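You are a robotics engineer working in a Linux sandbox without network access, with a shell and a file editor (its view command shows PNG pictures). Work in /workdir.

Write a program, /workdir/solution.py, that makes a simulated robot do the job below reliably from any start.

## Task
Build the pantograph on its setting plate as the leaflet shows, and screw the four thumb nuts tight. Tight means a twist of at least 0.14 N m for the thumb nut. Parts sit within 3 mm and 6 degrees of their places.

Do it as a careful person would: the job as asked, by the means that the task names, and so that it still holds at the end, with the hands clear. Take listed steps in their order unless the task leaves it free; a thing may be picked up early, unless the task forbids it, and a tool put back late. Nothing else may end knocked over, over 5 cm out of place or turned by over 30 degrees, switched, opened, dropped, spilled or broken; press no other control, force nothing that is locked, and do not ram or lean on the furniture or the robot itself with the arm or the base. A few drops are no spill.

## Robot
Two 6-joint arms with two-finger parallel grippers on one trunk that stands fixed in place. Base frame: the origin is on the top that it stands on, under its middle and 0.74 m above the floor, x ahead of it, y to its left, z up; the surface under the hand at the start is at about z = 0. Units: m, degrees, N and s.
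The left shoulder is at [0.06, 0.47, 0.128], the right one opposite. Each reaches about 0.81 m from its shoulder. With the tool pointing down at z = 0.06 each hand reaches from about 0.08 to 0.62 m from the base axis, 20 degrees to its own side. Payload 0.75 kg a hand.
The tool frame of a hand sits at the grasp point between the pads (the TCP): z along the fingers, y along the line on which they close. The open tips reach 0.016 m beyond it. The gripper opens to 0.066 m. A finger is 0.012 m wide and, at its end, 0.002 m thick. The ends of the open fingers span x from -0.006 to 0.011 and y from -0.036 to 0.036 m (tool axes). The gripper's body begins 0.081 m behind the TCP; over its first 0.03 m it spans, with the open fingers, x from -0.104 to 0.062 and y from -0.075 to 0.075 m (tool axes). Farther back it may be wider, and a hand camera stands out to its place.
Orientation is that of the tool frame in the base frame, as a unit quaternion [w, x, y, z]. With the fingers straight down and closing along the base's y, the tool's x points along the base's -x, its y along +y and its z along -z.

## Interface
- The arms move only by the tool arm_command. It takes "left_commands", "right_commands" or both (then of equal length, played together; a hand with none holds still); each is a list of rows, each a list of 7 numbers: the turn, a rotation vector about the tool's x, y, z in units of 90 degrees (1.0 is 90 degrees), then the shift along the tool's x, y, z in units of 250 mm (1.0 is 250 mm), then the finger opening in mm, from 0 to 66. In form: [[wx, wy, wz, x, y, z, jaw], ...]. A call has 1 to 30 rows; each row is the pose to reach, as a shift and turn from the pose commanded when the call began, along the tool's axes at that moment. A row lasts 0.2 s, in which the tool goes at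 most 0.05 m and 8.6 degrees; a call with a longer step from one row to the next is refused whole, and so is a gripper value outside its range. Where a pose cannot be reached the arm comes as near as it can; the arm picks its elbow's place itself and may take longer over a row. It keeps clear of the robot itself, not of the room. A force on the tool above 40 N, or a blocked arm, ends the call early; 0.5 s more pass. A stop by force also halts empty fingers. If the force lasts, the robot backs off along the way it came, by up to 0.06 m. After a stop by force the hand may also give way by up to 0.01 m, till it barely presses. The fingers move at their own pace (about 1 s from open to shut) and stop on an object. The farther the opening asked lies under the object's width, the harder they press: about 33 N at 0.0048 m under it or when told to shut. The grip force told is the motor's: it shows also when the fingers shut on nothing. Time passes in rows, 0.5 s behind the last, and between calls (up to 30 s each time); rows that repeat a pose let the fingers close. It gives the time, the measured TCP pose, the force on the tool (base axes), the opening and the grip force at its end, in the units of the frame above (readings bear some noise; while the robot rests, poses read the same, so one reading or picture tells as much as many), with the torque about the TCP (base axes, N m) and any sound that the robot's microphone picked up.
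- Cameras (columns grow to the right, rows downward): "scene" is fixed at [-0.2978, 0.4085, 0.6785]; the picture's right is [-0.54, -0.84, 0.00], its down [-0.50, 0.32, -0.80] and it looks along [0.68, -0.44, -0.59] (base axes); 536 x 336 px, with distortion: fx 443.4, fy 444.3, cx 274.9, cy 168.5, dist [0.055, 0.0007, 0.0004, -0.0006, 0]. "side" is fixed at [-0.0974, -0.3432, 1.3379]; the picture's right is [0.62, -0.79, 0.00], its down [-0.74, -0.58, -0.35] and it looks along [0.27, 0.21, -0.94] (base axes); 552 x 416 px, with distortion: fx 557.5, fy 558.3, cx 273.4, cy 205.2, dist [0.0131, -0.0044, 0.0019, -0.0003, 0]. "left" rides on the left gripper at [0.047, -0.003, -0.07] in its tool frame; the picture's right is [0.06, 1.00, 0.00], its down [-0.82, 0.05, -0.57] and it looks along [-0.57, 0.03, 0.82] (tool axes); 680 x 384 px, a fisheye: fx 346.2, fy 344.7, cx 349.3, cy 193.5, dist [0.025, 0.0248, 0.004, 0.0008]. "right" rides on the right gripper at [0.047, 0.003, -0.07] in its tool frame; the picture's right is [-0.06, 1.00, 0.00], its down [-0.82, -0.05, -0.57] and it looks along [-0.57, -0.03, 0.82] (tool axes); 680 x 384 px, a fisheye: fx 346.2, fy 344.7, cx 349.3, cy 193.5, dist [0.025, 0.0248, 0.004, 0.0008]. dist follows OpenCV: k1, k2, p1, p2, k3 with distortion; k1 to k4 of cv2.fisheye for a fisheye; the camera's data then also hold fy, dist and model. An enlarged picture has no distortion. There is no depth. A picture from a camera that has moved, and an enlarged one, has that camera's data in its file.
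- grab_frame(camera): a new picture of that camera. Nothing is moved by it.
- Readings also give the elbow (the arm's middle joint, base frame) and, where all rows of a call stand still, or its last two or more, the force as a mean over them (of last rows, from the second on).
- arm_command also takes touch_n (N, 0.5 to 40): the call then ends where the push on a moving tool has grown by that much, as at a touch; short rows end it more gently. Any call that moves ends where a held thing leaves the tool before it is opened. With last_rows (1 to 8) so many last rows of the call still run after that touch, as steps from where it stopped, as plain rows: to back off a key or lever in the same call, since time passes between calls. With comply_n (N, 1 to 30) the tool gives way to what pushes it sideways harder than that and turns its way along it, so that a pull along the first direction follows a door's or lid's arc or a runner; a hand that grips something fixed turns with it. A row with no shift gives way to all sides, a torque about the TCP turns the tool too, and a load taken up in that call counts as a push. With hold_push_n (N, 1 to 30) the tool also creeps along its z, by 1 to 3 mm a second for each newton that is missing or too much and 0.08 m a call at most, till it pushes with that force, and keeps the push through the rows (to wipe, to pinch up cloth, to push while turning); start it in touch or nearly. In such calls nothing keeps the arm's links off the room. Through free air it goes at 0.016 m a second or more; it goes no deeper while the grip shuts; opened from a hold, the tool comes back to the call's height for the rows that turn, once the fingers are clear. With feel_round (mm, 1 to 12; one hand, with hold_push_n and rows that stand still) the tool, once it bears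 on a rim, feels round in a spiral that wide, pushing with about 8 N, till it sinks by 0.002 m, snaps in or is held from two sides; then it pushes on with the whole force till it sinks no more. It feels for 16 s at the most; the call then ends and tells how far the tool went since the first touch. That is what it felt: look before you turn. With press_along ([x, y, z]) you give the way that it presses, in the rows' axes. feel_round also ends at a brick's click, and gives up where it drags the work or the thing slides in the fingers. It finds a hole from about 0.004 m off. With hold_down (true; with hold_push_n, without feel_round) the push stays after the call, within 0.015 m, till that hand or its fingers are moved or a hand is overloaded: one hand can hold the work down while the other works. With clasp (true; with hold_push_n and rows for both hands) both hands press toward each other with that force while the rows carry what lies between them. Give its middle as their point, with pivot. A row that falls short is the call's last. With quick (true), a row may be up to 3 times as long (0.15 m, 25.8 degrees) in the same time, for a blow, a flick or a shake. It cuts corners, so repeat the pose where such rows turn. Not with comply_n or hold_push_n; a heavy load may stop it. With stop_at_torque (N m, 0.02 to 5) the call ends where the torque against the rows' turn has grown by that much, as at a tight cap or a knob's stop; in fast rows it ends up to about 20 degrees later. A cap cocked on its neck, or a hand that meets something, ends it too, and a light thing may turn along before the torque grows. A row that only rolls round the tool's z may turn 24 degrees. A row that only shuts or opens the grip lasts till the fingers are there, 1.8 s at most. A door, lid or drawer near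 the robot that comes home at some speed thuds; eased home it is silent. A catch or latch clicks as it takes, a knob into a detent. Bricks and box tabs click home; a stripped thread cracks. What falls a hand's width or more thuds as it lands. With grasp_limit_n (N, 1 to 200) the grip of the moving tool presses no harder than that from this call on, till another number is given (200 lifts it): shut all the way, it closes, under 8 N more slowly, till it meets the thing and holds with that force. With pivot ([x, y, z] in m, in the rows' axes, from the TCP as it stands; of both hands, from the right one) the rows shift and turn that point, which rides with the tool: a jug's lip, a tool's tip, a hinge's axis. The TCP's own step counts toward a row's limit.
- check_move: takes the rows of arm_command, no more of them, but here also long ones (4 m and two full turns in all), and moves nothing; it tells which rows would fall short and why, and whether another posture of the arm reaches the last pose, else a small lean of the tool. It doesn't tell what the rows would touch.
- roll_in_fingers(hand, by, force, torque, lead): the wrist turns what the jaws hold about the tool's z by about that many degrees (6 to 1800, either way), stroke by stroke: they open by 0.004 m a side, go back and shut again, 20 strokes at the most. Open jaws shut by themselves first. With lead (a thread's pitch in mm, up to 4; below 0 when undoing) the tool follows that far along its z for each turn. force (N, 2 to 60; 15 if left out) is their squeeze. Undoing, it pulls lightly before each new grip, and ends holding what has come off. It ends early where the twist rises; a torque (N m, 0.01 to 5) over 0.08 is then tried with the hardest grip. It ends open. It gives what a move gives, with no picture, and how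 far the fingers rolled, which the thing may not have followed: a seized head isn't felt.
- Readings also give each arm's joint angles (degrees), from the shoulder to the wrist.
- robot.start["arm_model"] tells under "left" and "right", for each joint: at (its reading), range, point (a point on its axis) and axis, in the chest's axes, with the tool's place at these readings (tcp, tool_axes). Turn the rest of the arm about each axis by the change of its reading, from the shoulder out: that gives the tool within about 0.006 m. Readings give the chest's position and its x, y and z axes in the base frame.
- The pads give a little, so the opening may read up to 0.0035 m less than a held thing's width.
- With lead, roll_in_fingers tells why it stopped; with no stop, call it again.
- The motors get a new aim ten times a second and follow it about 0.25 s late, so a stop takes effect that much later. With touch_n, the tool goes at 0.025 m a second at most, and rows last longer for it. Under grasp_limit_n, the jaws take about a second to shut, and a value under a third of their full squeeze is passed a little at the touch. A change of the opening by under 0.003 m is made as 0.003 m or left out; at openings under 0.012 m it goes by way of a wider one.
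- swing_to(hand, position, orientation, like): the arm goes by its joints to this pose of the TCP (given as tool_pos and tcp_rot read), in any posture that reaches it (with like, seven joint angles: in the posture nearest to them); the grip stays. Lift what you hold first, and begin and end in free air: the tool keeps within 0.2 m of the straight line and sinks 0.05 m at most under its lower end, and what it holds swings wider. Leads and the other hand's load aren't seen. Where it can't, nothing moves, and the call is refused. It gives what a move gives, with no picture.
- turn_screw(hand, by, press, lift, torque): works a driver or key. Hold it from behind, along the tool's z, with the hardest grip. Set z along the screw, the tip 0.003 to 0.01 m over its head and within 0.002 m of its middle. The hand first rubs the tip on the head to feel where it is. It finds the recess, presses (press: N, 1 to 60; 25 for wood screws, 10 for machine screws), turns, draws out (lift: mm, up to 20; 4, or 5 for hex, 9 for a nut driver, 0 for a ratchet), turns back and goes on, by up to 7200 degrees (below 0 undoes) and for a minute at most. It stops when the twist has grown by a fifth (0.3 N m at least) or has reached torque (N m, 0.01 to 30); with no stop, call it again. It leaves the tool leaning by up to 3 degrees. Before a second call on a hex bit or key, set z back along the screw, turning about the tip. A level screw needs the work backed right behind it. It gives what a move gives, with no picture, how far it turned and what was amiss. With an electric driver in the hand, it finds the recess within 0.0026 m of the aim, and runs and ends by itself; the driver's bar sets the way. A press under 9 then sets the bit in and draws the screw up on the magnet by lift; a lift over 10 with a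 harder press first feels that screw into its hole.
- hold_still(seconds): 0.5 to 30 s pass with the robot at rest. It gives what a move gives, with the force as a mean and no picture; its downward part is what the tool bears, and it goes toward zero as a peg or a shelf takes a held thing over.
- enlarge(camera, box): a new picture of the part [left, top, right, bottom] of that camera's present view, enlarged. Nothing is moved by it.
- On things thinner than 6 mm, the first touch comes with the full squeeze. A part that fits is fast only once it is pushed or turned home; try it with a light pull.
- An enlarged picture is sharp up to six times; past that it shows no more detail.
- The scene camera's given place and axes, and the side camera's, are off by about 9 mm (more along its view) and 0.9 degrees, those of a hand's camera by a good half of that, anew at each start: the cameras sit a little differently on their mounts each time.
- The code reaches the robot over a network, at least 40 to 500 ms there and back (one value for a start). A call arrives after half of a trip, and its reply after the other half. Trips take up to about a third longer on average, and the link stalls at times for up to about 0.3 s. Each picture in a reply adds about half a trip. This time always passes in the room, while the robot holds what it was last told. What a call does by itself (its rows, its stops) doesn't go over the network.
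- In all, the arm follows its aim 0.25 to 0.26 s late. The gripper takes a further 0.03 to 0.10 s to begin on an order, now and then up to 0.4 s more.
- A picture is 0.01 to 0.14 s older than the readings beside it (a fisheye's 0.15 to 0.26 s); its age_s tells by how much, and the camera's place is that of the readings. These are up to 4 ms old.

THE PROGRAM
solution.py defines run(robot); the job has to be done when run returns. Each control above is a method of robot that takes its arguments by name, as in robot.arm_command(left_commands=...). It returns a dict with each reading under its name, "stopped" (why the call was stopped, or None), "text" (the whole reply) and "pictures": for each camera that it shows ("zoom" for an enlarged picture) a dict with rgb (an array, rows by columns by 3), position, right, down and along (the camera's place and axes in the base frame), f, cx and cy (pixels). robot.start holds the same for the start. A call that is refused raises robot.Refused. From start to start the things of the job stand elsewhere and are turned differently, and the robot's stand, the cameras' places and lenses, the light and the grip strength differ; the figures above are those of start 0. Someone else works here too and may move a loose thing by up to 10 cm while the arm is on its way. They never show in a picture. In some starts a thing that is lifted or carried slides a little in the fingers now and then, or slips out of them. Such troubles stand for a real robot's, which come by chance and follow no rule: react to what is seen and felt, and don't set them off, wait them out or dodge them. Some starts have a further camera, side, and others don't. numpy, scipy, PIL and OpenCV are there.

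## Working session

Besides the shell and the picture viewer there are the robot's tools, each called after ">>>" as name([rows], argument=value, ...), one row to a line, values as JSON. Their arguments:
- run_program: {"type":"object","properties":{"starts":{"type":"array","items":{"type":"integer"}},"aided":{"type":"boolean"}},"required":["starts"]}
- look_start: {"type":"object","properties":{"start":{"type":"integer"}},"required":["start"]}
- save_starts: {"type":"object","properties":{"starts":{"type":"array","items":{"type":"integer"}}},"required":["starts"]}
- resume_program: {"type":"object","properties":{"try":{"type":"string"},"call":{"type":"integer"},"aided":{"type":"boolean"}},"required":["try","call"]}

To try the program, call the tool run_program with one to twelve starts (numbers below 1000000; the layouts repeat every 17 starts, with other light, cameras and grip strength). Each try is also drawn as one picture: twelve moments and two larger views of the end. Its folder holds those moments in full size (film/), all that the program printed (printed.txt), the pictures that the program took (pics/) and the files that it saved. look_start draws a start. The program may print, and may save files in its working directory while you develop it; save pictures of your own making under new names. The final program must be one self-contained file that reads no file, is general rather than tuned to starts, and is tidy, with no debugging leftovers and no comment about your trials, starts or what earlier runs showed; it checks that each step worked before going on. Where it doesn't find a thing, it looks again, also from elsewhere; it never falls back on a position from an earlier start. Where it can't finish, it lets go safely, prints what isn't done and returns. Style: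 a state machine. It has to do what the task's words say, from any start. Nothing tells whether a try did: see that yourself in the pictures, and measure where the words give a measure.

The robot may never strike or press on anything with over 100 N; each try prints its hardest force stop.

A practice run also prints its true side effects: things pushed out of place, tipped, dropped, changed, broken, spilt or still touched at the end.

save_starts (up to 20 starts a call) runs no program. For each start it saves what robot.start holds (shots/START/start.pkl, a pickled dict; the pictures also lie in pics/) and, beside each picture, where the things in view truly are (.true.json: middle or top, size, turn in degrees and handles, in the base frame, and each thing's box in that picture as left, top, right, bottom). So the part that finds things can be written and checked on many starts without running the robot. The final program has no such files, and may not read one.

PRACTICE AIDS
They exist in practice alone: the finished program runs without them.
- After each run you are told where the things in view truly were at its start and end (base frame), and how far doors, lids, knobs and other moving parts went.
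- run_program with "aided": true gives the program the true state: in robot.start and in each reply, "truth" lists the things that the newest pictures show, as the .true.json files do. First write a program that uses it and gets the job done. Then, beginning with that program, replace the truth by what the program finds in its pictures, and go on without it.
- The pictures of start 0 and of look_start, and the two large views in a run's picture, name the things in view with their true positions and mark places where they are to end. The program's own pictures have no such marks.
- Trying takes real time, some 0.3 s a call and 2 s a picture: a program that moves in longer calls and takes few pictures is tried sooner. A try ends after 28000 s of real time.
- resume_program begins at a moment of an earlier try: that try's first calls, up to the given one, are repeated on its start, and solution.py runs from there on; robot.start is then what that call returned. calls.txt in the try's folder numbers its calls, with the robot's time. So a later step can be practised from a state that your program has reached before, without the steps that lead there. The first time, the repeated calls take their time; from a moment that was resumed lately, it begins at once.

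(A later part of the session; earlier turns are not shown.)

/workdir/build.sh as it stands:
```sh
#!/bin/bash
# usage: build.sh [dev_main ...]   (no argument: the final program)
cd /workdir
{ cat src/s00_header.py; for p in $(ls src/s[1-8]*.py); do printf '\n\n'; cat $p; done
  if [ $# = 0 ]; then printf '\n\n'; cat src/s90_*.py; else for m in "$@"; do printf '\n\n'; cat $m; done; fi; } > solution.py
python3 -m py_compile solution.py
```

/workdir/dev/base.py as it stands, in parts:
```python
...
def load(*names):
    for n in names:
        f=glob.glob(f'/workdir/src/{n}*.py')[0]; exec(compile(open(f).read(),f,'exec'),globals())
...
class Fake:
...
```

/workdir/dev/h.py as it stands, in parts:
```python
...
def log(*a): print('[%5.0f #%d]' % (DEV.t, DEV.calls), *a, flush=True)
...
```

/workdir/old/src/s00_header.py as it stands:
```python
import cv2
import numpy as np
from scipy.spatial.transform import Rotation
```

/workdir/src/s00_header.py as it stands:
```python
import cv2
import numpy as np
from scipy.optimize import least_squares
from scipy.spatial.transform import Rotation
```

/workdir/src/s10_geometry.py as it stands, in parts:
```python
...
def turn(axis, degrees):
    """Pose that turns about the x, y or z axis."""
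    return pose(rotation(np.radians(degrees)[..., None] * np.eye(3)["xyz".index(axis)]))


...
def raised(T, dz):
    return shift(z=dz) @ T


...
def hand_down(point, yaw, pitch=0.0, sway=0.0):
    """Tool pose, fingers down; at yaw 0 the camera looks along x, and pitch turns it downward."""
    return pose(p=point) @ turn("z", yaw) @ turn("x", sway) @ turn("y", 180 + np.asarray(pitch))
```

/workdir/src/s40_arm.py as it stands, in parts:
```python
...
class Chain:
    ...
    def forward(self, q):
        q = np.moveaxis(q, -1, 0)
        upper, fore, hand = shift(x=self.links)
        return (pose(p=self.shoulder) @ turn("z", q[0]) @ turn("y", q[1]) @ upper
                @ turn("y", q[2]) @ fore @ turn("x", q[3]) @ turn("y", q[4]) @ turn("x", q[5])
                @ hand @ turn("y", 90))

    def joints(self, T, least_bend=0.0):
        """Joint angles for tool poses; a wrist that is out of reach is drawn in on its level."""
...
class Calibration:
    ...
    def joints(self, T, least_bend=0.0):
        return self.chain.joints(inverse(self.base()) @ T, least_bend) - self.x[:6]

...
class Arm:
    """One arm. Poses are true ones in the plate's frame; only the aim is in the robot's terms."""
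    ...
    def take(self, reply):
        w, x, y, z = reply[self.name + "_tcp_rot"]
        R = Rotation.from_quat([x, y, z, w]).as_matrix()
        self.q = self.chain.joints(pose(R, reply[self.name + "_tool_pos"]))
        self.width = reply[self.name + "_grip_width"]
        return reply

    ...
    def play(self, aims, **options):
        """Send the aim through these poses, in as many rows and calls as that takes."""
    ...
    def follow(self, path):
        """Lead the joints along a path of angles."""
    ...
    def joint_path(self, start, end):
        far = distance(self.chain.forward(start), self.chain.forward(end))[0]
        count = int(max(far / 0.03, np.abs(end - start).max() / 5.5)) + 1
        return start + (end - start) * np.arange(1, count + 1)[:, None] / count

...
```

```bash
cd /workdir/runs; ls 012_start7 | head -30; ls 012_start7 | wc -l; head -130 012_start7/printed.txt | cut -c1-220; echo; head -32 012_start0/printed.txt | cut -c1-220
```

```text
calls.txt
film
film.png
o0069_inspect_locate.jpg
o0072_pick_refit.jpg
o0080_carry_refit.jpg
o0092_seat_refit.jpg
o0101_seat_refit.jpg
o0112_seat_refit.jpg
o0125_seat_refit.jpg
o0138_seat_refit.jpg
o0159_verify_refit.jpg
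o0166_inspect_locate.jpg
o0168_pick_refit.jpg
o0180_carry_refit.jpg
o0197_verify_refit.jpg
o0205_inspect_locate.jpg
o0209_pick_refit.jpg
o0221_carry_refit.jpg
o0234_seat_refit.jpg
o0249_verify_refit.jpg
o0256_inspect_locate.jpg
o0263_pick_refit.jpg
o0275_carry_refit.jpg
o0296_verify_refit.jpg
o0304_inspect_locate.jpg
o0306_pick_refit.jpg
o0318_carry_refit.jpg
o0329_seat_refit.jpg
o0341_seat_refit.jpg
577
[    0 #0] find_plate  left w 66.0
[   92 #48] survey  left w 66.0
[  124 #63]      long bar [ -0.11 330.6   12.88] tilt 1 
[  124 #63]      pencil bar [-12.09 282.35  13.14] tilt 1 
[  124 #63]      short bar [ -0.13 378.99  12.47] tilt 0 
[  124 #63]      post [   7.92 -229.82   -2.38] tilt 1 
[  124 #63]      post [ -16.1  -376.45   -2.38] tilt 5 
[  124 #63]      post [-144.3  -235.46   -2.64] tilt 24 
[  124 #63]      nut [  25.86 -384.24   -6.26] tilt 10 
[  124 #63]      nut [ -92.93 -375.15   -5.48] tilt 6 
[  124 #63]      nut [  67.28 -203.45   -7.37] tilt 6 
[  124 #63]      nut [-202.7  -269.52  -14.56] tilt 31 
[  124 #63]      post [ 142.57 -380.51  -11.79] tilt 39 
[  124 #63] choose  right w 66.0
[  124 #63] inspect post B right w 66.0
[  134 #69]   locate post sup 0.67 n 363 at [   8.68 -231.46   -1.59] tilt 0.5 gap 0.3
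[  134 #69]   plan post B right part [   8.68 -231.46  -12.  ] [-0.    0.   25.14] lean 20 FINAL
[  134 #69] pick post B right w 66.0
[  143 #72]   refit post sup 0.83 n 152 moved [0.12 1.46 0.15] [-0.03  0.04 -0.17]
[  146 #76]   close_in -0.5,0.3,7.0 -0.0,0.8,3.0 0.1,0.3,0.0 rot [0.06 0.3  0.02] F [-0.6, -0.7, 1.4]
[  149 #78] carry post B right w 20.7
[  153 #80]   refit post sup 0.85 n 114 moved [ 0.13  0.47 -0.17] [ 0.6   0.37 -0.  ]
[  153 #80] seat post B right w 20.7
[  159 #88]   close_in -0.5,0.1,3.1 0.2,-0.4,2.5 1.0,-1.6,-0.1 1.0,-0.0,-1.0 1.3,0.3,-1.8 1.3,0.4,-1.8 1.1,0.2,-1.8 rot [ 0.45 -0.44 -0.34] F [13.0, 12.9, 5.8]
[  161 #90]   sink -2.4,-0.9,5.8 -1.6,0.8,5.4 rot [-0.13  0.23  0.02] F [-1.0, -2.0, 3.2]
[  162 #92]   refit post sup 0.82 n 114 moved [ 0.01 -0.    0.02] [ 0.19 -0.18  0.06]
[  166 #97]   close_in 0.4,0.4,8.4 1.3,-1.1,4.8 -0.5,-0.5,-3.6 0.1,-0.4,-0.7 rot [-0.02  0.05 -0.45] F [-5.8, -7.1, -3.6]
[  168 #99]   sink -0.2,0.0,8.7 0.4,0.6,9.1 rot [ 0.22 -0.3   0.15] F [-6.3, -7.3, -1.4]
[  169 #101]   refit post sup 0.84 n 114 moved [ 0.07  0.02 -0.2 ] [-0.12  0.33  0.13]
[  175 #108]   close_in -1.4,1.0,5.7 0.2,-0.6,4.3 0.1,-0.6,0.9 1.1,0.1,-0.8 0.6,-1.0,3.0 0.1,-0.2,0.7 rot [ 0.06 -0.16  0.16] F [8.7, 10.2, 1.0]
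[  176 #110]   sink 0.0,-0.1,8.5 -0.9,0.6,8.6 rot [ 0.06 -0.16  0.16] F [-8.2, -9.9, -0.1]
[  177 #112]   refit post sup 0.83 n 114 moved [-0.04 -0.02  0.04] [-0.01  0.08 -0.01]
[  184 #120]   close_in 0.8,-0.5,2.2 0.8,-0.1,2.3 -1.2,0.5,1.1 -1.8,1.0,2.0 1.1,-0.6,2.3 1.6,-0.2,1.6 1.1,-0.2,0.7 rot [ 0.3  -0.12  0.01] F [4.3, 5.0, -1.5]
[  186 #123]   sink 0.6,-0.5,8.0 -0.8,0.7,7.5 -2.1,0.8,7.4 rot [0.04 0.29 0.  ] F [-8.9, -10.8, -1.0]
[  187 #125]   refit post sup 0.83 n 114 moved [-0.02 -0.    0.09] [ 0.05 -0.17 -0.  ]
[  194 #133]   close_in 1.7,0.7,4.6 0.5,-0.5,2.3 -0.4,0.9,0.3 -0.2,0.8,0.2 -0.5,-0.1,-1.7 -0.5,-0.1,-1.7 -0.6,-0.1,-0.5 rot [-0.18 -0.06  0.26] F [-9.1, -9.0, -1.9]
[  197 #136]   sink -0.5,0.7,6.5 -0.2,1.4,6.2 -0.6,0.8,6.3 rot [ 0.31 -0.15 -0.16] F [-2.3, -4.1, 3.4]
[  198 #138]   refit post sup 0.84 n 114 moved [-0.04 -0.01  0.09] [ 0.05 -0.12  0.03]
[  204 #146]   close_in -1.1,-0.4,1.8 0.2,-0.8,0.8 0.2,-0.8,0.9 0.3,-0.3,6.8 1.6,1.5,8.0 1.0,0.4,3.3 0.2,-1.1,-1.6 rot [-0.07  0.11 -0.07] F [-12.4, -15.4, -1.0]
[  209 #152]   sink 0.8,-0.1,6.1 -0.8,2.2,4.9 -1.7,1.3,0.4 -1.6,1.3,0.4 -1.6,1.3,0.4 -0.9,1.6,0.2 rot [0.26 0.08 0.17] F [6.1, 8.9, 7.5]
[  212 #154] verify post B right w 33.9
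[  221 #159]   refit post sup 0.74 n 266 moved [0.05 0.55 0.43] [ 0.77 -0.17  0.38]
[  221 #159] choose post B right w 65.7
[  221 #159] inspect post A right w 65.7
[  232 #166]   locate post sup 0.63 n 362 at [ -14.48 -374.85   -1.92] tilt 0.5 gap -0.0
[  232 #166]   plan post A right part [ -14.48 -374.85  -12.  ] [-0.    0.   78.63] lean 20 FINAL
[  232 #166] pick post A right w 65.7
[  237 #168]   refit post sup 0.81 n 152 moved [-1.02  0.47  0.13] [-0.05  0.09  0.95]
[  243 #175]   close_in 1.2,-0.2,5.6 0.9,-0.9,3.1 -0.7,0.8,0.5 -1.0,0.4,-0.1 -0.9,0.3,-0.2 0.2,0.4,-0.1 rot [ 0.14 -0.31 -0.31] F [0.0, 1.1, 3.5]
[  245 #177] carry post A right w 20.7
[  251 #180]   refit post sup 0.81 n 113 moved [-0.55  0.43  0.  ] [0.46 0.69 0.05]
[  251 #180] seat post A right w 20.7
[  256 #186]   close_in -0.8,0.4,-4.4 -0.7,0.4,-7.2 -0.7,0.2,-7.2 -0.5,0.2,-7.3 -0.4,0.1,-7.3 rot [ 0.06  0.03 -0.04] F [-3.5, -6.1, -3.6]
[  259 #190]   sink -0.4,0.1,0.7 -0.2,0.3,0.7 -0.2,0.3,0.7 -0.2,0.3,0.7 rot [ 0.16 -0.06  0.03] F [7.0, 12.7, 3.4]
[  261 #192] verify post A right w 33.9
[  270 #197]   refit post sup 0.65 n 281 moved [-1.24 -0.01  1.66] [ 0.03  0.55 -0.19]
verify: the post A does not sit in its place
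[  270 #197] recover post A right w 65.7
[  273 #199] choose post A right w 33.9
[  273 #199] inspect post A right w 33.9
[  284 #205]   locate post sup 0.65 n 289 at [-0.06 74.81  5.17] tilt 0.3 gap -4.9
[  284 #205]   plan post A left part [-0.08 74.76 -4.83] [-0.3   0.13 -0.09] lean 0 FINAL
[  284 #205] pick post A right w 65.7
[  295 #209]   refit post sup 0.75 n 136 moved [0.92 0.33 0.  ] [ 0.1  -0.06 -0.2 ]
[  301 #217]   close_in 0.2,-0.6,6.8 0.1,-0.3,3.4 -0.7,0.5,0.4 -0.3,2.1,-2.8 -0.3,2.1,-2.8 0.4,1.3,-3.0 0.7,1.1,-2.8 rot [-0.08  0.12 -0.06] F [-4.8, 7.3, 8.0]
[  304 #219] carry post A left w 20.7
[  305 #221]   refit post sup 0.89 n 114 moved [-1.13  0.25  1.07] [ 0.42  0.89 -0.2 ]
[  305 #221] seat post A left w 20.7
[  312 #229]   close_in -0.6,1.9,2.9 -0.6,1.8,2.8 -0.9,1.5,2.8 1.2,-0.9,3.2 1.4,0.2,3.2 -0.8,-0.4,0.4 -0.8,-0.4,0.1 rot [ 0.19 -0.01  0.08] F [-5.8, 6.4, 0.1]
[  314 #232]   sink -0.8,-0.1,6.1 1.2,-1.4,5.1 1.3,-1.2,4.9 rot [-0.29 -0.19 -0.23] F [0.4, -1.3, 12.1]
[  315 #234]   refit post sup 0.93 n 113 moved [-0.06  0.01  0.08] [ 0.    0.07 -0.02]
[  318 #238]   close_in 2.5,-1.3,10.8 0.8,-1.0,5.7 -0.1,-0.4,-0.5 rot [ 0.11  0.3  -0.06] F [-1.4, -0.6, 3.1]
[  322 #242]   sink 0.3,-0.6,6.1 0.4,-0.4,3.8 0.5,-0.3,0.8 0.5,-0.4,0.1 rot [ 0.03 -0.27 -0.03] F [3.5, -4.2, 7.0]
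[  325 #244] verify post A left w 33.9
[  334 #249]   refit post sup 0.63 n 289 moved [0.16 0.81 0.45] [ 0.57 -0.75  0.65]
[  334 #249] choose post A left w 65.7
[  334 #249] inspect post C left w 65.7
[  349 #256]   locate post sup 0.70 n 361 at [-144.12 -230.85   -2.48] tilt 1.2 gap -0.7
[  349 #256]   plan post C right part [-144.12 -230.85  -12.  ] [  -0.      0.   -174.35] lean 0 FINAL
[  349 #256] pick post C left w 65.7
[  370 #263]   refit post sup 0.87 n 155 moved [-0.77  0.44  0.04] [-0.06 -0.06 -0.46]
[  376 #271]   close_in -1.9,0.5,2.7 0.4,0.5,2.2 1.2,-1.1,0.9 0.9,-0.7,0.7 -0.1,-0.6,-0.5 0.0,-0.5,-0.5 0.4,-1.2,-0.6 rot [-0.31  0.08 -0.31] F [-2.7, -5.9, 0.6]
[  379 #273] carry post C right w 20.7
[  382 #275]   refit post sup 0.82 n 112 moved [-0.36  0.36 -0.19] [0.27 0.4  0.13]
[  382 #275] seat post C right w 20.7
[  388 #283]   close_in -0.2,-1.3,2.1 -0.2,-1.3,2.0 -0.6,0.1,2.0 0.8,0.6,2.2 2.0,0.3,1.1 1.1,-0.3,1.0 0.6,-0.2,0.8 rot [ 0.14 -0.18  0.02] F [2.2, 4.5, 2.2]
[  393 #289]   sink -1.3,-0.6,6.5 -1.2,-0.9,5.8 -0.4,0.1,1.7 0.3,0.7,1.5 0.3,0.7,1.5 0.2,0.6,-0.1 rot [0.14 0.14 0.02] F [0.3, -0.1, 6.5]
[  396 #291] verify post C right w 33.9
[  403 #296]   refit post sup 0.70 n 294 moved [-0.01 -0.4   2.13] [ 0.15  0.09 -0.94]
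verify: the post C does not sit in its place
[  403 #296] recover post C right w 65.7
[  407 #298] choose post C right w 33.9
[  407 #298] inspect post C right w 33.9
[  414 #304]   locate post sup 0.66 n 290 at [  0.06 -74.73   5.06] tilt 0.3 gap -5.0
[  414 #304]   plan post C right part [  0.01 -74.73  -4.94] [  0.44   0.04 179.82] lean 0 FINAL
[  414 #304] pick post C right w 65.7
[  417 #306]   refit post sup 0.71 n 136 moved [ 0.45 -0.38 -0.01] [-0.03 -0.09  0.28]
[  424 #314]   close_in -1.8,-1.2,3.7 -0.3,0.4,1.9 -0.3,0.7,1.9 1.2,1.0,-1.7 1.0,0.6,-2.0 0.3,-1.3,-2.0 -0.8,-0.7,-2.0 rot [-0.19  0.14  0.05] F [-6.5, -8.0, 0.3]
[  427 #316] carry post C right w 20.7
[  428 #318]   refit post sup 0.80 n 112 moved [-0.6   0.37  1.05] [0.44 0.36 0.18]
[  428 #318] seat post C right w 20.7
[  434 #325]   close_in -2.1,-0.0,3.5 -0.3,0.3,2.4 0.9,-0.9,-1.6 0.8,-1.0,-1.6 0.6,-2.3,-1.7 0.0,-0.1,0.7 rot [-0.09 -0.19  0.12] F [-1.6, -3.6, -5.2]
[  435 #327]   sink 0.1,1.4,8.8 0.0,1.8,8.8 rot [ 0.56 -0.18  0.04] F [3.7, 6.2, -0.3]
[  436 #329]   refit post sup 0.79 n 112 moved [ 0.04  0.03 -0.06] [ 0.02 -0.05  0.11]
[  443 #337]   close_in -0.4,0.4,4.4 0.2,0.6,3.4 1.2,-0.8,1.0 1.5,-0.5,0.9 1.2,-0.1,0.5 -0.9,0.1,-0.6 -1.4,0.4,-0.6 rot [ 0.12 -0.05  0.01] F [1.8, 1.8, -2.2]
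[  444 #339]   sink -1.4,0.4,7.4 -1.1,0.9,8.5 rot [0.2  0.04 0.01] F [-6.7, -10.7, -1.8]
[  446 #341]   refit post sup 0.80 n 112 moved [ 0.01 -0.01 -0.01] [ 0.02 -0.01  0.02]
[  452 #349]   close_in 0.1,1.7,6.5 -0.0,0.1,3.7 -0.0,-0.5,3.7 0.2,-0.2,3.8 1.0,1.4,0.4 1.5,0.9,-0.3 0.6,-1.1,-0.2 rot [-0.27  0.01 -0.02] F [-2.2, -3.3, 0.8]
[  455 #352]   sink 0.6,-1.2,7.2 0.9,-0.3,6.2 1.0,-0.2,6.2 rot [ 0.22 -0.31 -0.34] F [3.5, 4.6, 14.0]
[  456 #354]   refit post sup 0.79 n 112 moved [-0.    0.02  0.  ] [-0.01  0.03  0.05]
[  463 #362]   close_in 0.1,0.9,2.1 -0.6,1.1,2.1 -1.3,0.2,0.4 -0.8,-0.2,0.5 -0.6,-2.1,0.5 1.5,1.2,5.6 2.6,1.5,5.0 rot [ 0.76 -0.37 -0.47] F [3.2, 5.3, 2.0]
[  467 #367]   sink -0.3,0.5,10.7 -0.5,0.1,10.9 -2.1,-0.8,7.1 -0.4,1.1,6.0 2.1,1.0,5.1 rot [ 0.43 -0.21 -0.22] F [1.5, 0.8, 3.7]
[  468 #369]   refit post sup 0.80 n 112 moved [ 0.01 -0.01 -0.04] [ 0.01  0.02 -0.02]
[  471 #373]   close_in 1.0,2.1,11.7 1.5,3.1,8.3 -0.1,0.3,0.7 rot [ 0.25 -0.07  0.11] F [-0.9, -2.1, 1.5]
[  474 #377]   sink -0.8,-0.3,5.9 0.3,-1.2,4.0 0.1,-0.9,1.3 0.4,-0.7,-0.1 rot [-0.15 -0.15 -0.2 ] F [-2.9, -5.4, 2.9]
[  477 #379] verify post C right w 33.9
[  485 #384]   refit post sup 0.76 n 289 moved [ 0.65 -0.77  0.83] [ 0.22  0.1  -0.08]
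[  485 #384] choose post C right w 65.7
[  485 #384] inspect post D right w 65.7
[  495 #388] search post D left w 65.7
[  495 #388]      long bar [ -0.11 330.6   12.88] tilt 1 
[  495 #388]      pencil bar [-12.09 282.35  13.14] tilt 1 
[  495 #388]      short bar [ -0.13 378.99  12.47] tilt 0 
[  495 #388]      post [83.44  0.02  4.43] tilt 1 post B
[  495 #388]      post [ 0.71 74.97  4.45] tilt 1 post A
[  495 #388]      post [  0.81 -74.34   4.83] tilt 0 post C
[  495 #388]      nut [  25.86 -384.24   -6.26] tilt 10 
[  495 #388]      nut [ -92.93 -375.15   -5.48] tilt 6 
[  495 #388]      nut [  67.28 -203.45   -7.37] tilt 6 
[  495 #388]      nut [-202.7  -269.52  -14.56] tilt 31 

[    0 #0] find_plate  left w 66.0
[   92 #48] survey  left w 66.0
[  117 #59]      short bar [  4.7  233.95   6.7 ] tilt 2 
[  117 #59]      long bar [ -0.8  329.62  15.12] tilt 1 
[  117 #59]      short bar [ -0.65 378.45  14.22] tilt 1 
[  117 #59]      pencil bar [-11.37 282.27   8.83] tilt 2 
[  117 #59]      post [ 100.03 -264.58   -2.64] tilt 6 
[  117 #59]      post [ -95.08 -210.28   -1.81] tilt 0 
[  117 #59]      post [-158.44 -133.06   -9.83] tilt 120 
[  117 #59]      post [ -59.25 -398.58   -2.13] tilt 3 
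[  117 #59]      nut [-134.98 -261.74   -5.74] tilt 20 
[  117 #59]      nut [  56.79 -293.25   -6.44] tilt 6 
[  117 #59]      nut [ 164.27 -272.02  -15.02] tilt 32 
[  117 #59]      nut [-103.19 -379.08   -5.74] tilt 25 
[  117 #59] choose  right w 66.0
[  117 #59] inspect post B right w 66.0
[  127 #65]   locate post sup 0.72 n 363 at [ 100.26 -265.07   -1.23] tilt 0.1 gap 0.7
[  127 #65]   plan post B right part [ 100.26 -265.07  -12.  ] [ -0.     0.   -89.05] lean 5 FINAL
[  127 #65] pick post B right w 66.0
[  135 #68]   refit post sup 0.83 n 155 moved [0.67 0.58 0.12] [ 0.03  0.1  -0.86]
[  140 #73]   close_in 0.5,1.2,5.8 -1.0,0.9,2.3 -2.6,0.0,-2.8 0.1,0.0,-2.9 rot [-0.08  0.09  0.21] F [-1.8, -0.3, 2.0]
[  142 #75] carry post B right w 20.8
[  146 #77]   refit post sup 0.76 n 109 moved [-0.15  0.47 -0.72] [-0.04  0.16  0.34]
[  146 #77] seat post B right w 20.8
[  152 #85]   close_in -0.7,0.2,3.3 -0.7,-0.4,0.4 -0.7,-0.4,0.4 0.5,-0.2,3.7 1.5,0.7,2.6 1.3,-0.3,2.0 1.5,-0.6,2.0 rot [ 0.04 -0.44 -0.09] F [7.5, 6.8, 0.6]
[  154 #87]   sink 0.3,-1.6,10.9 -0.8,0.6,10.6 rot [0.3  0.23 0.14] F [-8.8, -8.6, -1.0]
[  155 #89]   refit post sup 0.81 n 110 moved [-0.03  0.02  0.05] [-0.02  0.    0.09]
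[  159 #93]   close_in -0.0,0.3,7.9 1.9,-0.9,6.0 -0.0,-0.4,0.5 rot [ 0.09 -0.1  -0.06] F [3.0, 3.4, 2.9]
[  162 #98]   sink 0.2,-0.0,6.3 0.0,-0.0,5.0 0.3,0.6,3.9 -0.0,0.2,2.4 -0.0,0.2,2.4 rot [ 0.3  -0.34 -0.03] F [7.9, 8.7, 12.1]
[  164 #100]   refit post sup 0.83 n 109 moved [ 0.01  0.02 -0.01] [-0.02 -0.03  0.  ]
[  169 #106]   close_in 1.3,1.2,10.4 0.7,0.9,3.3 -0.3,-0.8,-0.9 -0.2,-0.8,-1.5 0.2,-0.4,-1.1 rot [-0.09  0.12 -0.31] F [-12.2, -14.0, -1.3]
[  171 #108]   sink 1.2,0.7,6.5 1.4,0.7,6.5 rot [ 0.31 -0.26  0.17] F [-9.2, -10.0, 3.5]
```

```bash
cd /workdir; cat > dev/e1.py <<'EOF'
import pickle
def run(robot):
    a = Arm(robot, 'right'); log = []
    def go(qs, tag, **k):
        a.play([a.chain.forward(np.array(q)) for q in qs], **k); log.append((tag, np.array(qs), a.q.copy()))
    a.follow(a.joint_path(a.q, a.chain.joints(hand_down((0.36, -0.03, 0.085), 0))))
    q0 = a.chain.joints(a.aim); T0 = a.aim
    up = a.chain.joints(raised(T0, .02))
    for i in range(5): go([q0], 'still')
    for i in range(10): go([up], 'A up'); go([q0], 'A down')
    for i in range(8): go([up], 'A4 up'); go([up + (q0 - up) * k / 4 for k in (1, 2, 3, 4)] + [q0], 'A4 down')
    far = up + [1.5, 0, 0, 1.5, 1.5 * np.sign(up[4] - q0[4]), 1.5]
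    for i in range(10): go([far], 'B up'); go([far + (q0 - far) * k / 2 for k in (1, 2)] + [q0], 'B down')
    for j in range(5):
        e = np.eye(6)[j]; go([q0 - 2 * e], 'pre'); go([q0] * 2, 'pre')
        for i in range(1, 21): go([q0 + e * i * (0.1 if j == 1 else 0.06)], 'C%d' % j)
        go([q0], 'pre')
    pickle.dump((q0, log), open('log.pkl', 'wb'))
EOF
./build.sh dev/e1.py
```

```text
(no output)
```

>>> run_program(starts=[7])

```text
start 7: the program ran to its end; ended at 150 s after 177 calls; force stops 0; side effects: none; picture: runs/013_start7/film.png
truly, at the start (base frame, m): long bar middle [0.33, 0.373, 0.035], turned 1.0 degrees; short bar middle [0.332, 0.278, 0.035], turned 1.0 degrees; pencil bar middle [0.319, 0.325, 0.043], turned 1.0 degrees; short bar middle [0.329, 0.421, 0.035], turned 1.0 degrees; joint post middle [0.196, -0.191, 0.028], turned -174.0 degrees; joint post middle [0.327, -0.332, 0.028], turned 170.0 degrees; joint post middle [0.478, -0.335, 0.028], turned 16.0 degrees; joint post middle [0.349, -0.188, 0.028], turned -154.0 degrees; thumb nut middle [0.25, -0.333, 0.015], turned 105.0 degrees; thumb nut middle [0.138, -0.23, 0.006], turned -76.0 degrees; thumb nut middle [0.369, -0.34, 0.015], turned -126.0 degrees; thumb nut middle [0.408, -0.158, 0.015], turned -178.0 degrees; setting plate middle [0.336, 0.043, 0.026], turned -89.0 degrees; pantograph board middle [0.336, 0.043, 0.016], turned -89.0 degrees; pantograph leaflet middle [0.611, 0.07, 0.133], turned -87.0 degrees
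truly, at the end (base frame, m): long bar middle [0.33, 0.373, 0.035], turned 1.0 degrees; short bar middle [0.332, 0.278, 0.035], turned 1.0 degrees; pencil bar middle [0.319, 0.325, 0.043], turned 1.0 degrees; short bar middle [0.329, 0.421, 0.035], turned 1.0 degrees; joint post middle [0.196, -0.191, 0.028], turned -174.0 degrees; joint post middle [0.327, -0.332, 0.028], turned 170.0 degrees; joint post middle [0.478, -0.335, 0.028], turned 16.0 degrees; joint post middle [0.349, -0.188, 0.028], turned -154.0 degrees; thumb nut middle [0.25, -0.333, 0.015], turned 105.0 degrees; thumb nut middle [0.138, -0.23, 0.006], turned -76.0 degrees; thumb nut middle [0.369, -0.34, 0.015], turned -126.0 degrees; thumb nut middle [0.408, -0.158, 0.015], turned -178.0 degrees; setting plate middle [0.336, 0.043, 0.026], turned -89.0 degrees; pantograph board middle [0.336, 0.043, 0.016], turned -89.0 degrees; pantograph leaflet middle [0.611, 0.07, 0.133], turned -87.0 degrees
```

```bash
cd /workdir; python3 - <<'EOF'
import pickle,glob,numpy as np
np.set_printoptions(precision=2,suppress=True,linewidth=200)
q0,log=pickle.load(open(sorted(glob.glob('runs/013*/log.pkl'))[0],'rb')); print(q0)
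for tag in ('still','A up','A down','A4 down','B up','B down'):
    r=np.array([q-qs[-1] for t,qs,q in log if t==tag]); print(tag); print(r.T)
for j in range(5):
    r=np.array([q-q0 for t,qs,q in log if t=='C%d'%j]); print('C',j); print(r[:,j]); print(' others ptp',np.ptp(r,axis=0))
EOF
```

```text
[ 55.67 -40.27  47.09  -0.    82.39  55.57]
still
[[-0.21 -0.21 -0.21 -0.21 -0.21]
 [ 0.84  0.84  0.84  0.84  0.84]
 [-0.73 -0.73 -0.73 -0.73 -0.73]
 [ 0.09  0.09  0.09  0.09  0.09]
 [ 1.16  1.16  1.16  1.16  1.16]
 [-0.35 -0.35 -0.35 -0.35 -0.35]]
A up
[[-0.23 -0.28 -0.25 -0.25 -0.31 -0.1  -0.04  0.05  0.03 -0.03]
 [ 1.33  1.19  1.3   1.23  1.29  1.22  1.25  1.39  1.51  1.5 ]
 [-0.12  2.23  2.47  2.53  2.05  1.91  0.98  0.49  0.5   1.26]
 [ 0.11  0.13  0.07  0.07  0.14  0.08  0.09  0.06  0.09  0.08]
 [ 0.64 -1.   -1.25 -1.24 -0.92 -1.03 -0.54 -0.36 -0.32 -0.66]
 [-0.48 -0.31 -0.04 -0.04 -0.1   0.23  0.28  0.37  0.36  0.17]]
A down
[[-0.25 -0.23 -0.21 -0.27 -0.26 -0.05 -0.04  0.03 -0.02 -0.  ]
 [ 0.87  0.76  0.75  0.85  0.91  0.95  1.06  1.13  1.12  1.1 ]
 [-0.27  1.32  0.96  0.87  0.19  0.17 -0.72 -0.81 -0.49 -0.21]
 [ 0.09  0.06  0.03  0.12  0.09  0.09  0.13  0.13  0.13  0.06]
 [ 0.67 -0.56 -0.34 -0.29  0.18  0.16  0.68  0.7   0.38  0.23]
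 [-0.39 -0.02 -0.   -0.07  0.06  0.15  0.28  0.35  0.18  0.2 ]]
A4 down
[[-0.01 -0.05 -0.01 -0.03 -0.02 -0.03 -0.03 -0.01]
 [ 1.01  1.    1.02  1.12  1.03  1.06  1.01  1.  ]
 [ 0.68  0.33  0.31  0.23  0.05 -0.31  0.72  0.63]
 [ 0.12  0.19  0.03  0.15  0.09  0.13  0.06  0.12]
 [-0.26  0.01  0.03  0.25  0.19  0.27 -0.2  -0.19]
 [ 0.18  0.14  0.21  0.16  0.19  0.17  0.18  0.18]]
B up
[[ 0.02  0.22 -0.07  0.01  0.19  0.15  0.   -0.01  0.08  0.19]
 [ 1.43  1.63  1.55  1.51  1.45  1.38  1.55  1.48  1.46  1.46]
 [ 2.19  1.96  0.94  2.01  2.17  2.02  0.72  2.18  2.14  1.15]
 [-0.27 -0.29 -0.32 -0.21 -0.39 -0.33 -0.06 -0.24 -0.27 -0.18]
 [-1.36 -1.07 -0.37 -0.93 -1.16 -1.04 -0.14 -1.24 -1.33 -0.69]
 [ 0.01  0.1  -0.4  -0.12 -0.04  0.14 -0.12 -0.02  0.06  0.06]]
B down
[[ 0.14  0.2  -0.02 -0.05  0.15  0.05 -0.09 -0.04 -0.14  0.11]
 [ 1.05  1.11  1.03  1.11  1.03  0.98  1.16  0.99  1.1   0.94]
 [ 1.26  0.89  0.84  0.72  0.65 -0.09 -0.09  0.68 -0.47  0.51]
 [ 0.25  0.19  0.12  0.18  0.16  0.12 -0.    0.22  0.09 -0.03]
 [-0.65 -0.25 -0.44 -0.07 -0.09  0.54  0.14 -0.17  0.64  0.02]
 [ 0.2   0.05  0.06 -0.09  0.34  0.13  0.13  0.14 -0.06  0.33]]
C 0
[-0.05 -0.03 -0.01 -0.01  0.14  0.17  0.29  0.33  0.34  0.48  0.51  0.64  0.65  0.65  0.78  0.91  0.91  1.04  1.1   1.22]
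 others ptp [1.26 0.14 0.2  0.12 0.23 0.25]
C 1
[0.12 0.15 0.33 0.49 0.49 0.92 0.92 0.92 0.96 1.32 1.32 1.32 1.33 1.53 1.53 1.53 1.68 1.68 2.1  2.09]
 others ptp [0.07 1.98 0.69 0.21 0.58 0.26]
C 2
[1.39 1.39 1.47 1.77 1.86 1.86 1.86 1.72 1.68 1.68 1.68 1.68 1.89 1.74 1.72 1.8  1.8  1.8  2.01 1.98]
 others ptp [0.07 0.14 0.62 0.2  0.75 0.15]
C 3
[-0.12 -0.12 -0.12 -0.11  0.3   0.3   0.3   0.3   0.3   0.3   0.3   0.3   0.3   0.3   0.33  1.01  1.01  1.01  1.01  1.01]
 others ptp [0.03 0.1  0.19 1.12 0.26 0.23]
C 4
[-0.46 -0.46 -0.46 -0.33 -0.44 -0.31 -0.39 -0.39 -0.39 -0.39 -0.39  0.34  0.39  0.4   0.4   0.4   0.4   0.4   1.14  1.15]
 others ptp [0.12 0.06 0.68 0.18 1.61 0.23]
```

```bash
cd /workdir/dev; cat > t.py <<'EOF'
from base import *
a=Arm(Fake(7),'right'); print(a.chain.links,a.chain.shoulder,a.q,Fake(7).start['right_joint angles'])
q0,log=pickle.load(open(sorted(glob.glob('../runs/013*/log.pkl'))[0],'rb'))
R=turn('z',-q0[0])[:3,:3]
print([ (t,qs[-1]-q0) for t,qs,q in log if t in('A up','B up')][::10])
for tag in ('A up','A down','A4 down','B down','C1','C2','C4'):
    print(tag); print(np.array([np.r_[R@(a.chain.forward(q)-a.chain.forward(qs[-1]))[:3,3]*1e3, (q-qs[-1])[[1,2,4]].sum()] for t,qs,q in log if t==tag]).T)
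EOF
python3 t.py; head -20 ../runs/013_start7/calls.txt | cut -c1-250; python3 -c "
import pickle; s=pickle.load(open('/workdir/shots/7/start.pkl','rb')); print(s['arm_model']['right']); print(s['text'][:1500])"
```

```text
[0.31 0.3  0.2 ] [ 0.06 -0.47  0.13] [ 60.76 -59.42  43.35   0.01 106.99  60.53] [60.7, 19.4, 0.0, 54.5, 0.1, 107.1, 60.5]
[('A up', array([ 0.  , -0.46, -3.01,  0.  ,  3.47, -0.  ])), ('B up', array([ 1.5 , -0.46, -3.01,  1.5 ,  4.97,  1.5 ]))]
A up
[[ -2.31  -5.91  -6.11  -6.33  -5.52  -4.54  -2.49  -1.28  -1.5   -3.35]
 [ -1.73  -2.13  -2.02  -2.05  -2.34  -0.59  -0.04   0.67   0.64  -0.02]
 [-11.74 -22.64 -24.84 -24.54 -22.64 -21.24 -16.74 -15.54 -16.64 -20.54]
 [  1.85   2.42   2.51   2.51   2.42   2.1    1.69   1.53   1.69   2.1 ]]
A down
[[ -1.86  -4.22  -3.42  -3.3   -2.08  -1.94  -0.17   0.1   -0.14  -0.72]
 [ -2.03  -1.94  -1.88  -2.04  -2.06  -0.14   0.1    0.77   0.24   0.21]
 [ -6.74 -13.94 -11.94 -12.44  -9.44  -9.74  -6.14  -6.34  -7.94  -9.14]
 [  1.28   1.53   1.37   1.43   1.28   1.28   1.02   1.02   1.02   1.12]]
A4 down
[[ -2.72  -2.16  -2.19  -2.66  -1.66  -0.44  -3.08  -2.72]
 [  0.29   0.19   0.05   0.21   0.17   0.15  -0.07   0.29]
 [-12.94 -11.04 -11.14 -11.54  -9.84  -8.24 -13.14 -12.54]
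 [  1.43   1.34   1.37   1.59   1.28   1.02   1.53   1.43]]
B down
[[ -3.88  -3.74  -2.8   -3.61  -3.21  -2.25  -0.99  -3.    -1.1   -2.89]
 [  2.17   2.5    0.24   0.17   1.9    0.85  -0.82   0.35  -1.02   0.9 ]
 [-16.24 -14.94 -13.94 -14.04 -12.94  -8.64 -10.34 -12.74  -7.84 -11.34]
 [  1.66   1.75   1.43   1.75   1.59   1.43   1.21   1.5    1.28   1.46]]
C1
[[ -6.3   -6.14  -6.46  -5.42  -5.34  -5.44  -5.37  -5.29  -4.71  -5.49  -5.4   -5.32  -5.23  -5.54  -5.45  -5.36  -5.27  -5.17  -5.85  -5.26]
 [ -1.47  -1.41  -1.55  -1.74  -1.74  -1.13  -1.13  -1.13  -1.15  -1.49  -1.49  -1.49  -1.49  -0.91  -0.91  -0.91  -0.91  -0.91  -1.2   -1.22]
 [-11.51 -10.77 -11.44 -10.41  -9.48 -11.55 -10.52  -9.59  -8.76 -11.02 -10.09  -9.16  -8.53  -9.9   -8.97  -8.04  -7.41  -6.58  -9.55  -8.62]
 [  1.36   1.26   1.42   1.22   1.12   1.44   1.34   1.24   1.04   1.45   1.35   1.25   1.15   1.27   1.17   1.07   1.13   1.03   1.44   1.18]]
C2
[[ -5.48  -5.23  -4.85  -5.54  -5.43  -5.19  -4.94  -5.8   -5.47  -5.22  -4.97  -4.72  -4.39  -5.32  -4.71  -4.18  -3.93  -3.68  -3.9   -3.92]
 [ -1.15  -1.15  -1.18  -1.22  -1.19  -1.19  -1.19  -0.62  -0.57  -0.57  -0.57  -0.57  -0.51  -1.08  -1.07  -1.13  -1.13  -1.13  -1.32  -1.27]
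 [-22.42 -22.11 -21.8  -22.58 -22.47 -22.15 -21.84 -21.53 -21.22 -20.9  -20.59 -20.28 -20.87 -19.26 -18.95 -19.53 -19.22 -18.91 -18.6  -18.19]
 [  2.55   2.49   2.33   2.43   2.37   2.31   2.25   2.61   2.55   2.49   2.43   2.37   2.21   2.5    2.35   2.22   2.16   2.1    2.04   2.08]]
C4
[[ -4.91  -4.7   -4.49  -4.66  -4.68  -4.94  -6.06  -5.85  -5.64  -5.43  -5.23  -6.05  -5.7   -5.49  -5.28  -5.07  -4.88  -4.67  -6.05  -5.78]
 [ -1.34  -1.34  -1.34  -1.48  -1.51  -1.35  -1.53  -1.53  -1.53  -1.53  -1.53  -1.27  -1.29  -1.29  -1.29  -1.29  -1.79  -1.79  -1.78  -1.87]
 [-21.14 -21.13 -21.13 -21.53 -21.93 -22.22 -23.72 -23.72 -23.72 -23.72 -23.72 -21.82 -21.72 -21.62 -21.62 -21.62 -21.62 -21.62 -20.32 -20.32]
 [  2.33   2.27   2.21   2.3    2.24   2.34   2.54   2.48   2.42   2.36   2.3    2.62   2.56   2.5    2.44   2.38   2.32   2.26   2.71   2.65]]
1 2.4 s arm_command
2 3.2 s arm_command
3 3.9 s arm_command
4 4.7 s arm_command
5 5.5 s arm_command
6 6.2 s arm_command
7 7.0 s arm_command
8 7.8 s arm_command
9 8.5 s arm_command
10 9.3 s arm_command
11 10.0 s arm_command
12 10.8 s arm_command
13 11.6 s arm_command
14 12.3 s arm_command
15 13.1 s arm_command
16 13.9 s arm_command
17 14.6 s arm_command
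18 15.4 s arm_command
19 16.1 s arm_command
20 16.9 s arm_command
{'at': [60.72, 19.38, 0.0, 54.51, 0.09, 107.08, 60.48], 'range': [[-175.0, 175.0], [-104.0, 70.0], [0.0, 0.0], [2.0, 178.0], [-175.0, 175.0], [-105.0, 126.0], [-175.0, 175.0]], 'point': [[0.06, -0.47, -0.048], [0.06, -0.47, 0.0], [0.06, -0.47, 0.0], [0.1362, -0.3342, 0.2633], [0.2301, -0.1666, 0.3188], [0.2771, -0.0828, 0.3465], [0.2761, -0.0842, 0.2418]], 'axis': [[0.0, 0.0, 1.0], [-0.8723, 0.4891, 0.0], [0.0, 0.0, 0.0], [-0.8723, 0.4891, 0.0], [0.4699, 0.838, 0.2774], [-0.8725, 0.4887, 0.0016], [-0.0097, -0.0141, -0.9999]], 'slides': [False, False, False, False, False, False, False], 'tcp': [0.2753, -0.0856, 0.1468], 'tool_axes': [[-1.0, -0.0037, 0.009], [-0.0039, 0.9999, -0.014], [-0.0089, -0.0141, -0.9999]]}
time_s: 0.0
left_tool_pos: [0.3975, 0.2573, 0.2206]
left_tcp_rot: [-0.007, 0.003, 1.0, 0.005]
left_contact_force: [0.0, 0.7, -0.2]
left_torque: [0.0, 0.01, -0.01]
left_grip_width: 0.066
left_grip_force: 0.1
left_joint angles: [32.2, 8.2, 0.0, 81.0, 0.0, 91.7, 32.0]
left_elbow: [0.1459, 0.416, 0.4158]
right_tool_pos: [0.2752, -0.0856, 0.2748]
right_tcp_rot: [-0.004, -0.002, 1.0, -0.007]
right_contact_force: [-0.7, -0.3, 0.6]
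right_torque: [0.02, -0.04, 0.01]
right_grip_width: 0.066
right_grip_force: 0.0
right_joint angles: [60.7, 19.4, 0.0, 54.5, 0.1, 107.1, 60.5]
right_elbow: [0.1361, -0.3341, 0.3908]
chest position: [-0.0, -0.0001, 0.1281]
chest axes: [[1.0, -0.0005, 0.0], [0.0005, 1.0, 0.0], [0.0, 0.0, 1.0]]
```

```bash
cd /workdir; cat > dev/e1.py <<'EOF'
import pickle
np.set_printoptions(precision=2, suppress=True, linewidth=200)
def run(robot):
    a = Arm(robot, 'right'); log = []
    def go(qs, tag, **k):
        a.play([a.chain.forward(np.array(q)) for q in qs], **k); q1 = a.q.copy()
        r = a.take(robot.hold_still(seconds=1.0)); log.append((tag, np.array(qs), q1, a.q.copy()))
        print(tag, qs[-1] - q0, 'lag', q1 - qs[-1], 'later', a.q - q1, 'F', r['right_contact_force'], r['right_joint angles'])
    a.follow(a.joint_path(a.q, a.chain.joints(hand_down((0.36, -0.03, 0.10), 0))))
    q0 = a.chain.joints(a.aim); T0 = a.aim
    print(robot.arm_command(right_commands=[[0, 0, 0, 0, 0, 0, 65.5]])['text'])
    def ramp(q, n): s = a.chain.joints(a.aim); return [s + (q - s) * k / n for k in range(1, n + 1)]
    for j in (2, 1, 4):
        e = np.eye(6)[j]
        for n in (10, 10, 2, 2):
            for s in (-4, 0): go(ramp(q0 + s * e, n), 'j%d n%d' % (j, n))
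    up = a.chain.joints(raised(T0, .03))
    for n in (10, 10, 10, 3, 3, 3):
        go(ramp(up, n), 'up n%d' % n); go(ramp(q0, n), 'dn n%d' % n)
    pickle.dump((q0, log), open('log.pkl', 'wb'))
EOF
./build.sh dev/e1.py
```

```text
(no output)
```

>>> run_program(starts=[7])

```text
start 7: the program ran to its end; ended at 124 s after 74 calls; force stops 0; side effects: none; picture: runs/014_start7/film.png
truly, at the start (base frame, m): long bar middle [0.33, 0.373, 0.035], turned 1.0 degrees; short bar middle [0.332, 0.278, 0.035], turned 1.0 degrees; pencil bar middle [0.319, 0.325, 0.043], turned 1.0 degrees; short bar middle [0.329, 0.421, 0.035], turned 1.0 degrees; joint post middle [0.196, -0.191, 0.028], turned -174.0 degrees; joint post middle [0.327, -0.332, 0.028], turned 170.0 degrees; joint post middle [0.478, -0.335, 0.028], turned 16.0 degrees; joint post middle [0.349, -0.188, 0.028], turned -154.0 degrees; thumb nut middle [0.25, -0.333, 0.015], turned 105.0 degrees; thumb nut middle [0.138, -0.23, 0.006], turned -76.0 degrees; thumb nut middle [0.369, -0.34, 0.015], turned -126.0 degrees; thumb nut middle [0.408, -0.158, 0.015], turned -178.0 degrees; setting plate middle [0.336, 0.043, 0.026], turned -89.0 degrees; pantograph board middle [0.336, 0.043, 0.016], turned -89.0 degrees; pantograph leaflet middle [0.611, 0.07, 0.133], turned -87.0 degrees
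truly, at the end (base frame, m): long bar middle [0.33, 0.373, 0.035], turned 1.0 degrees; short bar middle [0.332, 0.278, 0.035], turned 1.0 degrees; pencil bar middle [0.319, 0.325, 0.043], turned 1.0 degrees; short bar middle [0.329, 0.421, 0.035], turned 1.0 degrees; joint post middle [0.196, -0.191, 0.028], turned -174.0 degrees; joint post middle [0.327, -0.332, 0.028], turned 170.0 degrees; joint post middle [0.478, -0.335, 0.028], turned 16.0 degrees; joint post middle [0.349, -0.188, 0.028], turned -154.0 degrees; thumb nut middle [0.25, -0.333, 0.015], turned 105.0 degrees; thumb nut middle [0.138, -0.23, 0.006], turned -76.0 degrees; thumb nut middle [0.369, -0.34, 0.015], turned -126.0 degrees; thumb nut middle [0.408, -0.158, 0.015], turned -178.0 degrees; setting plate middle [0.336, 0.043, 0.026], turned -89.0 degrees; pantograph board middle [0.336, 0.043, 0.016], turned -89.0 degrees; pantograph leaflet middle [0.611, 0.07, 0.133], turned -87.0 degrees
.  0. -4.  0.] lag [ 0.01  1.12  0.65  0.14 -0.22 -0.14] later [ 0.01  0.02 -0.04 -0.    0.02  0.01] F [2.5, 2.5, 2.1] [55.7, 39.2, 0.0, 56.9, 0.2, 80.7, 55.4]
j4 n2 [0. 0. 0. 0. 0. 0.] lag [-0.02  1.06  0.62 -0.01 -0.05 -0.15] later [ 0.02  0.02 -0.09 -0.06  0.17  0.03] F [-5.8, -9.1, -1.9] [55.7, 39.2, 0.0, 56.6, 0.0, 85.2, 55.4]
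up n10 [ 0.   -0.22 -5.35  0.    5.57 -0.  ] lag [ 0.02  1.36  0.64 -0.14  0.23 -0.1 ] later [0. 0. 0. 0. 0. 0.] F [-5.8, -7.4, -3.8] [55.6, 39.2, 0.0, 51.5, 0.0, 90.7, 55.4]
dn n10 [0. 0. 0. 0. 0. 0.] lag [-0.03  1.06 -0.21  0.03  0.52 -0.16] later [ 0.02  0.07 -0.1  -0.06  0.13  0.02] F [3.1, 4.6, 3.3] [55.7, 39.2, 0.0, 55.9, 0.0, 85.6, 55.4]
up n10 [ 0.   -0.22 -5.35  0.    5.57 -0.  ] lag [-0.02  1.4   0.67 -0.08  0.06 -0.15] later [ 0.   -0.   -0.04 -0.    0.04 -0.  ] F [-7.0, -9.7, -4.4] [55.6, 39.2, 0.0, 51.6, 0.0, 90.5, 55.4]
dn n10 [0. 0. 0. 0. 0. 0.] lag [ 0.01  1.16 -0.35 -0.04  0.66 -0.12] later [ 0.    0.    0.01 -0.   -0.02  0.  ] F [2.9, 4.6, 4.1] [55.7, 39.2, 0.0, 55.9, 0.0, 85.5, 55.4]
up n10 [ 0.   -0.22 -5.35  0.    5.57 -0.  ] lag [-0.02  1.34  0.82 -0.08 -0.03 -0.15] later [ 0.02  0.1  -0.17 -0.06  0.17  0.02] F [-6.0, -8.8, -5.0] [55.6, 39.2, 0.0, 51.6, 0.0, 90.6, 55.4]
dn n10 [0. 0. 0. 0. 0. 0.] lag [-0.04  1.11 -0.48  0.03  0.74 -0.17] later [ 0.02 -0.03  0.35 -0.06 -0.22  0.03] F [4.2, 5.4, 3.5] [55.7, 39.2, 0.0, 55.9, 0.0, 85.7, 55.4]
up n3 [ 0.   -0.22 -5.35  0.    5.57 -0.  ] lag [-0.02  1.4   0.28 -0.08  0.45 -0.03] later [-0.02 -0.07  0.05  0.06 -0.07 -0.02] F [-5.8, -9.9, -4.0] [55.6, 39.2, 0.0, 51.1, 0.0, 90.9, 55.4]
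dn n3 [0. 0. 0. 0. 0. 0.] lag [-0.01  1.15  0.14 -0.04  0.58 -0.13] later [ 0.01 -0.01  0.07  0.   -0.06  0.01] F [2.6, 5.2, 2.7] [55.7, 39.2, 0.0, 56.4, 0.0, 85.5, 55.4]
up n3 [ 0.   -0.22 -5.35  0.    5.57 -0.  ] lag [-0.03  1.35  1.46 -0.02 -0.36 -0.05] later [ 0.   -0.   -0.05 -0.    0.06 -0.  ] F [-3.3, -4.2, -5.0] [55.6, 39.2, 0.0, 52.2, 0.0, 90.3, 55.4]
dn n3 [0. 0. 0. 0. 0. 0.] lag [ 0.01  1.18 -0.22 -0.07  0.34 -0.12] later [ 0.    0.    0.03 -0.   -0.03  0.  ] F [2.1, 4.1, 3.5] [55.7, 39.2, 0.0, 56.0, 0.0, 85.3, 55.4]
up n3 [ 0.   -0.22 -5.35  0.    5.57 -0.  ] lag [ 0.01  1.39  0.56 -0.11  0.02 -0.12] later [ 0.   -0.   -0.07 -0.    0.08 -0.  ] F [-6.0, -8.9, -4.1] [55.6, 39.2, 0.0, 51.4, 0.0, 90.6, 55.4]
dn n3 [0. 0. 0. 0. 0. 0.] lag [-0.02  1.06 -0.28 -0.    0.44 -0.14] later [ 0.    0.    0.01 -0.   -0.02  0.  ] F [2.4, 4.6, 1.9] [55.7, 39.2, 0.0, 55.7, 0.0, 85.5, 55.4]
```

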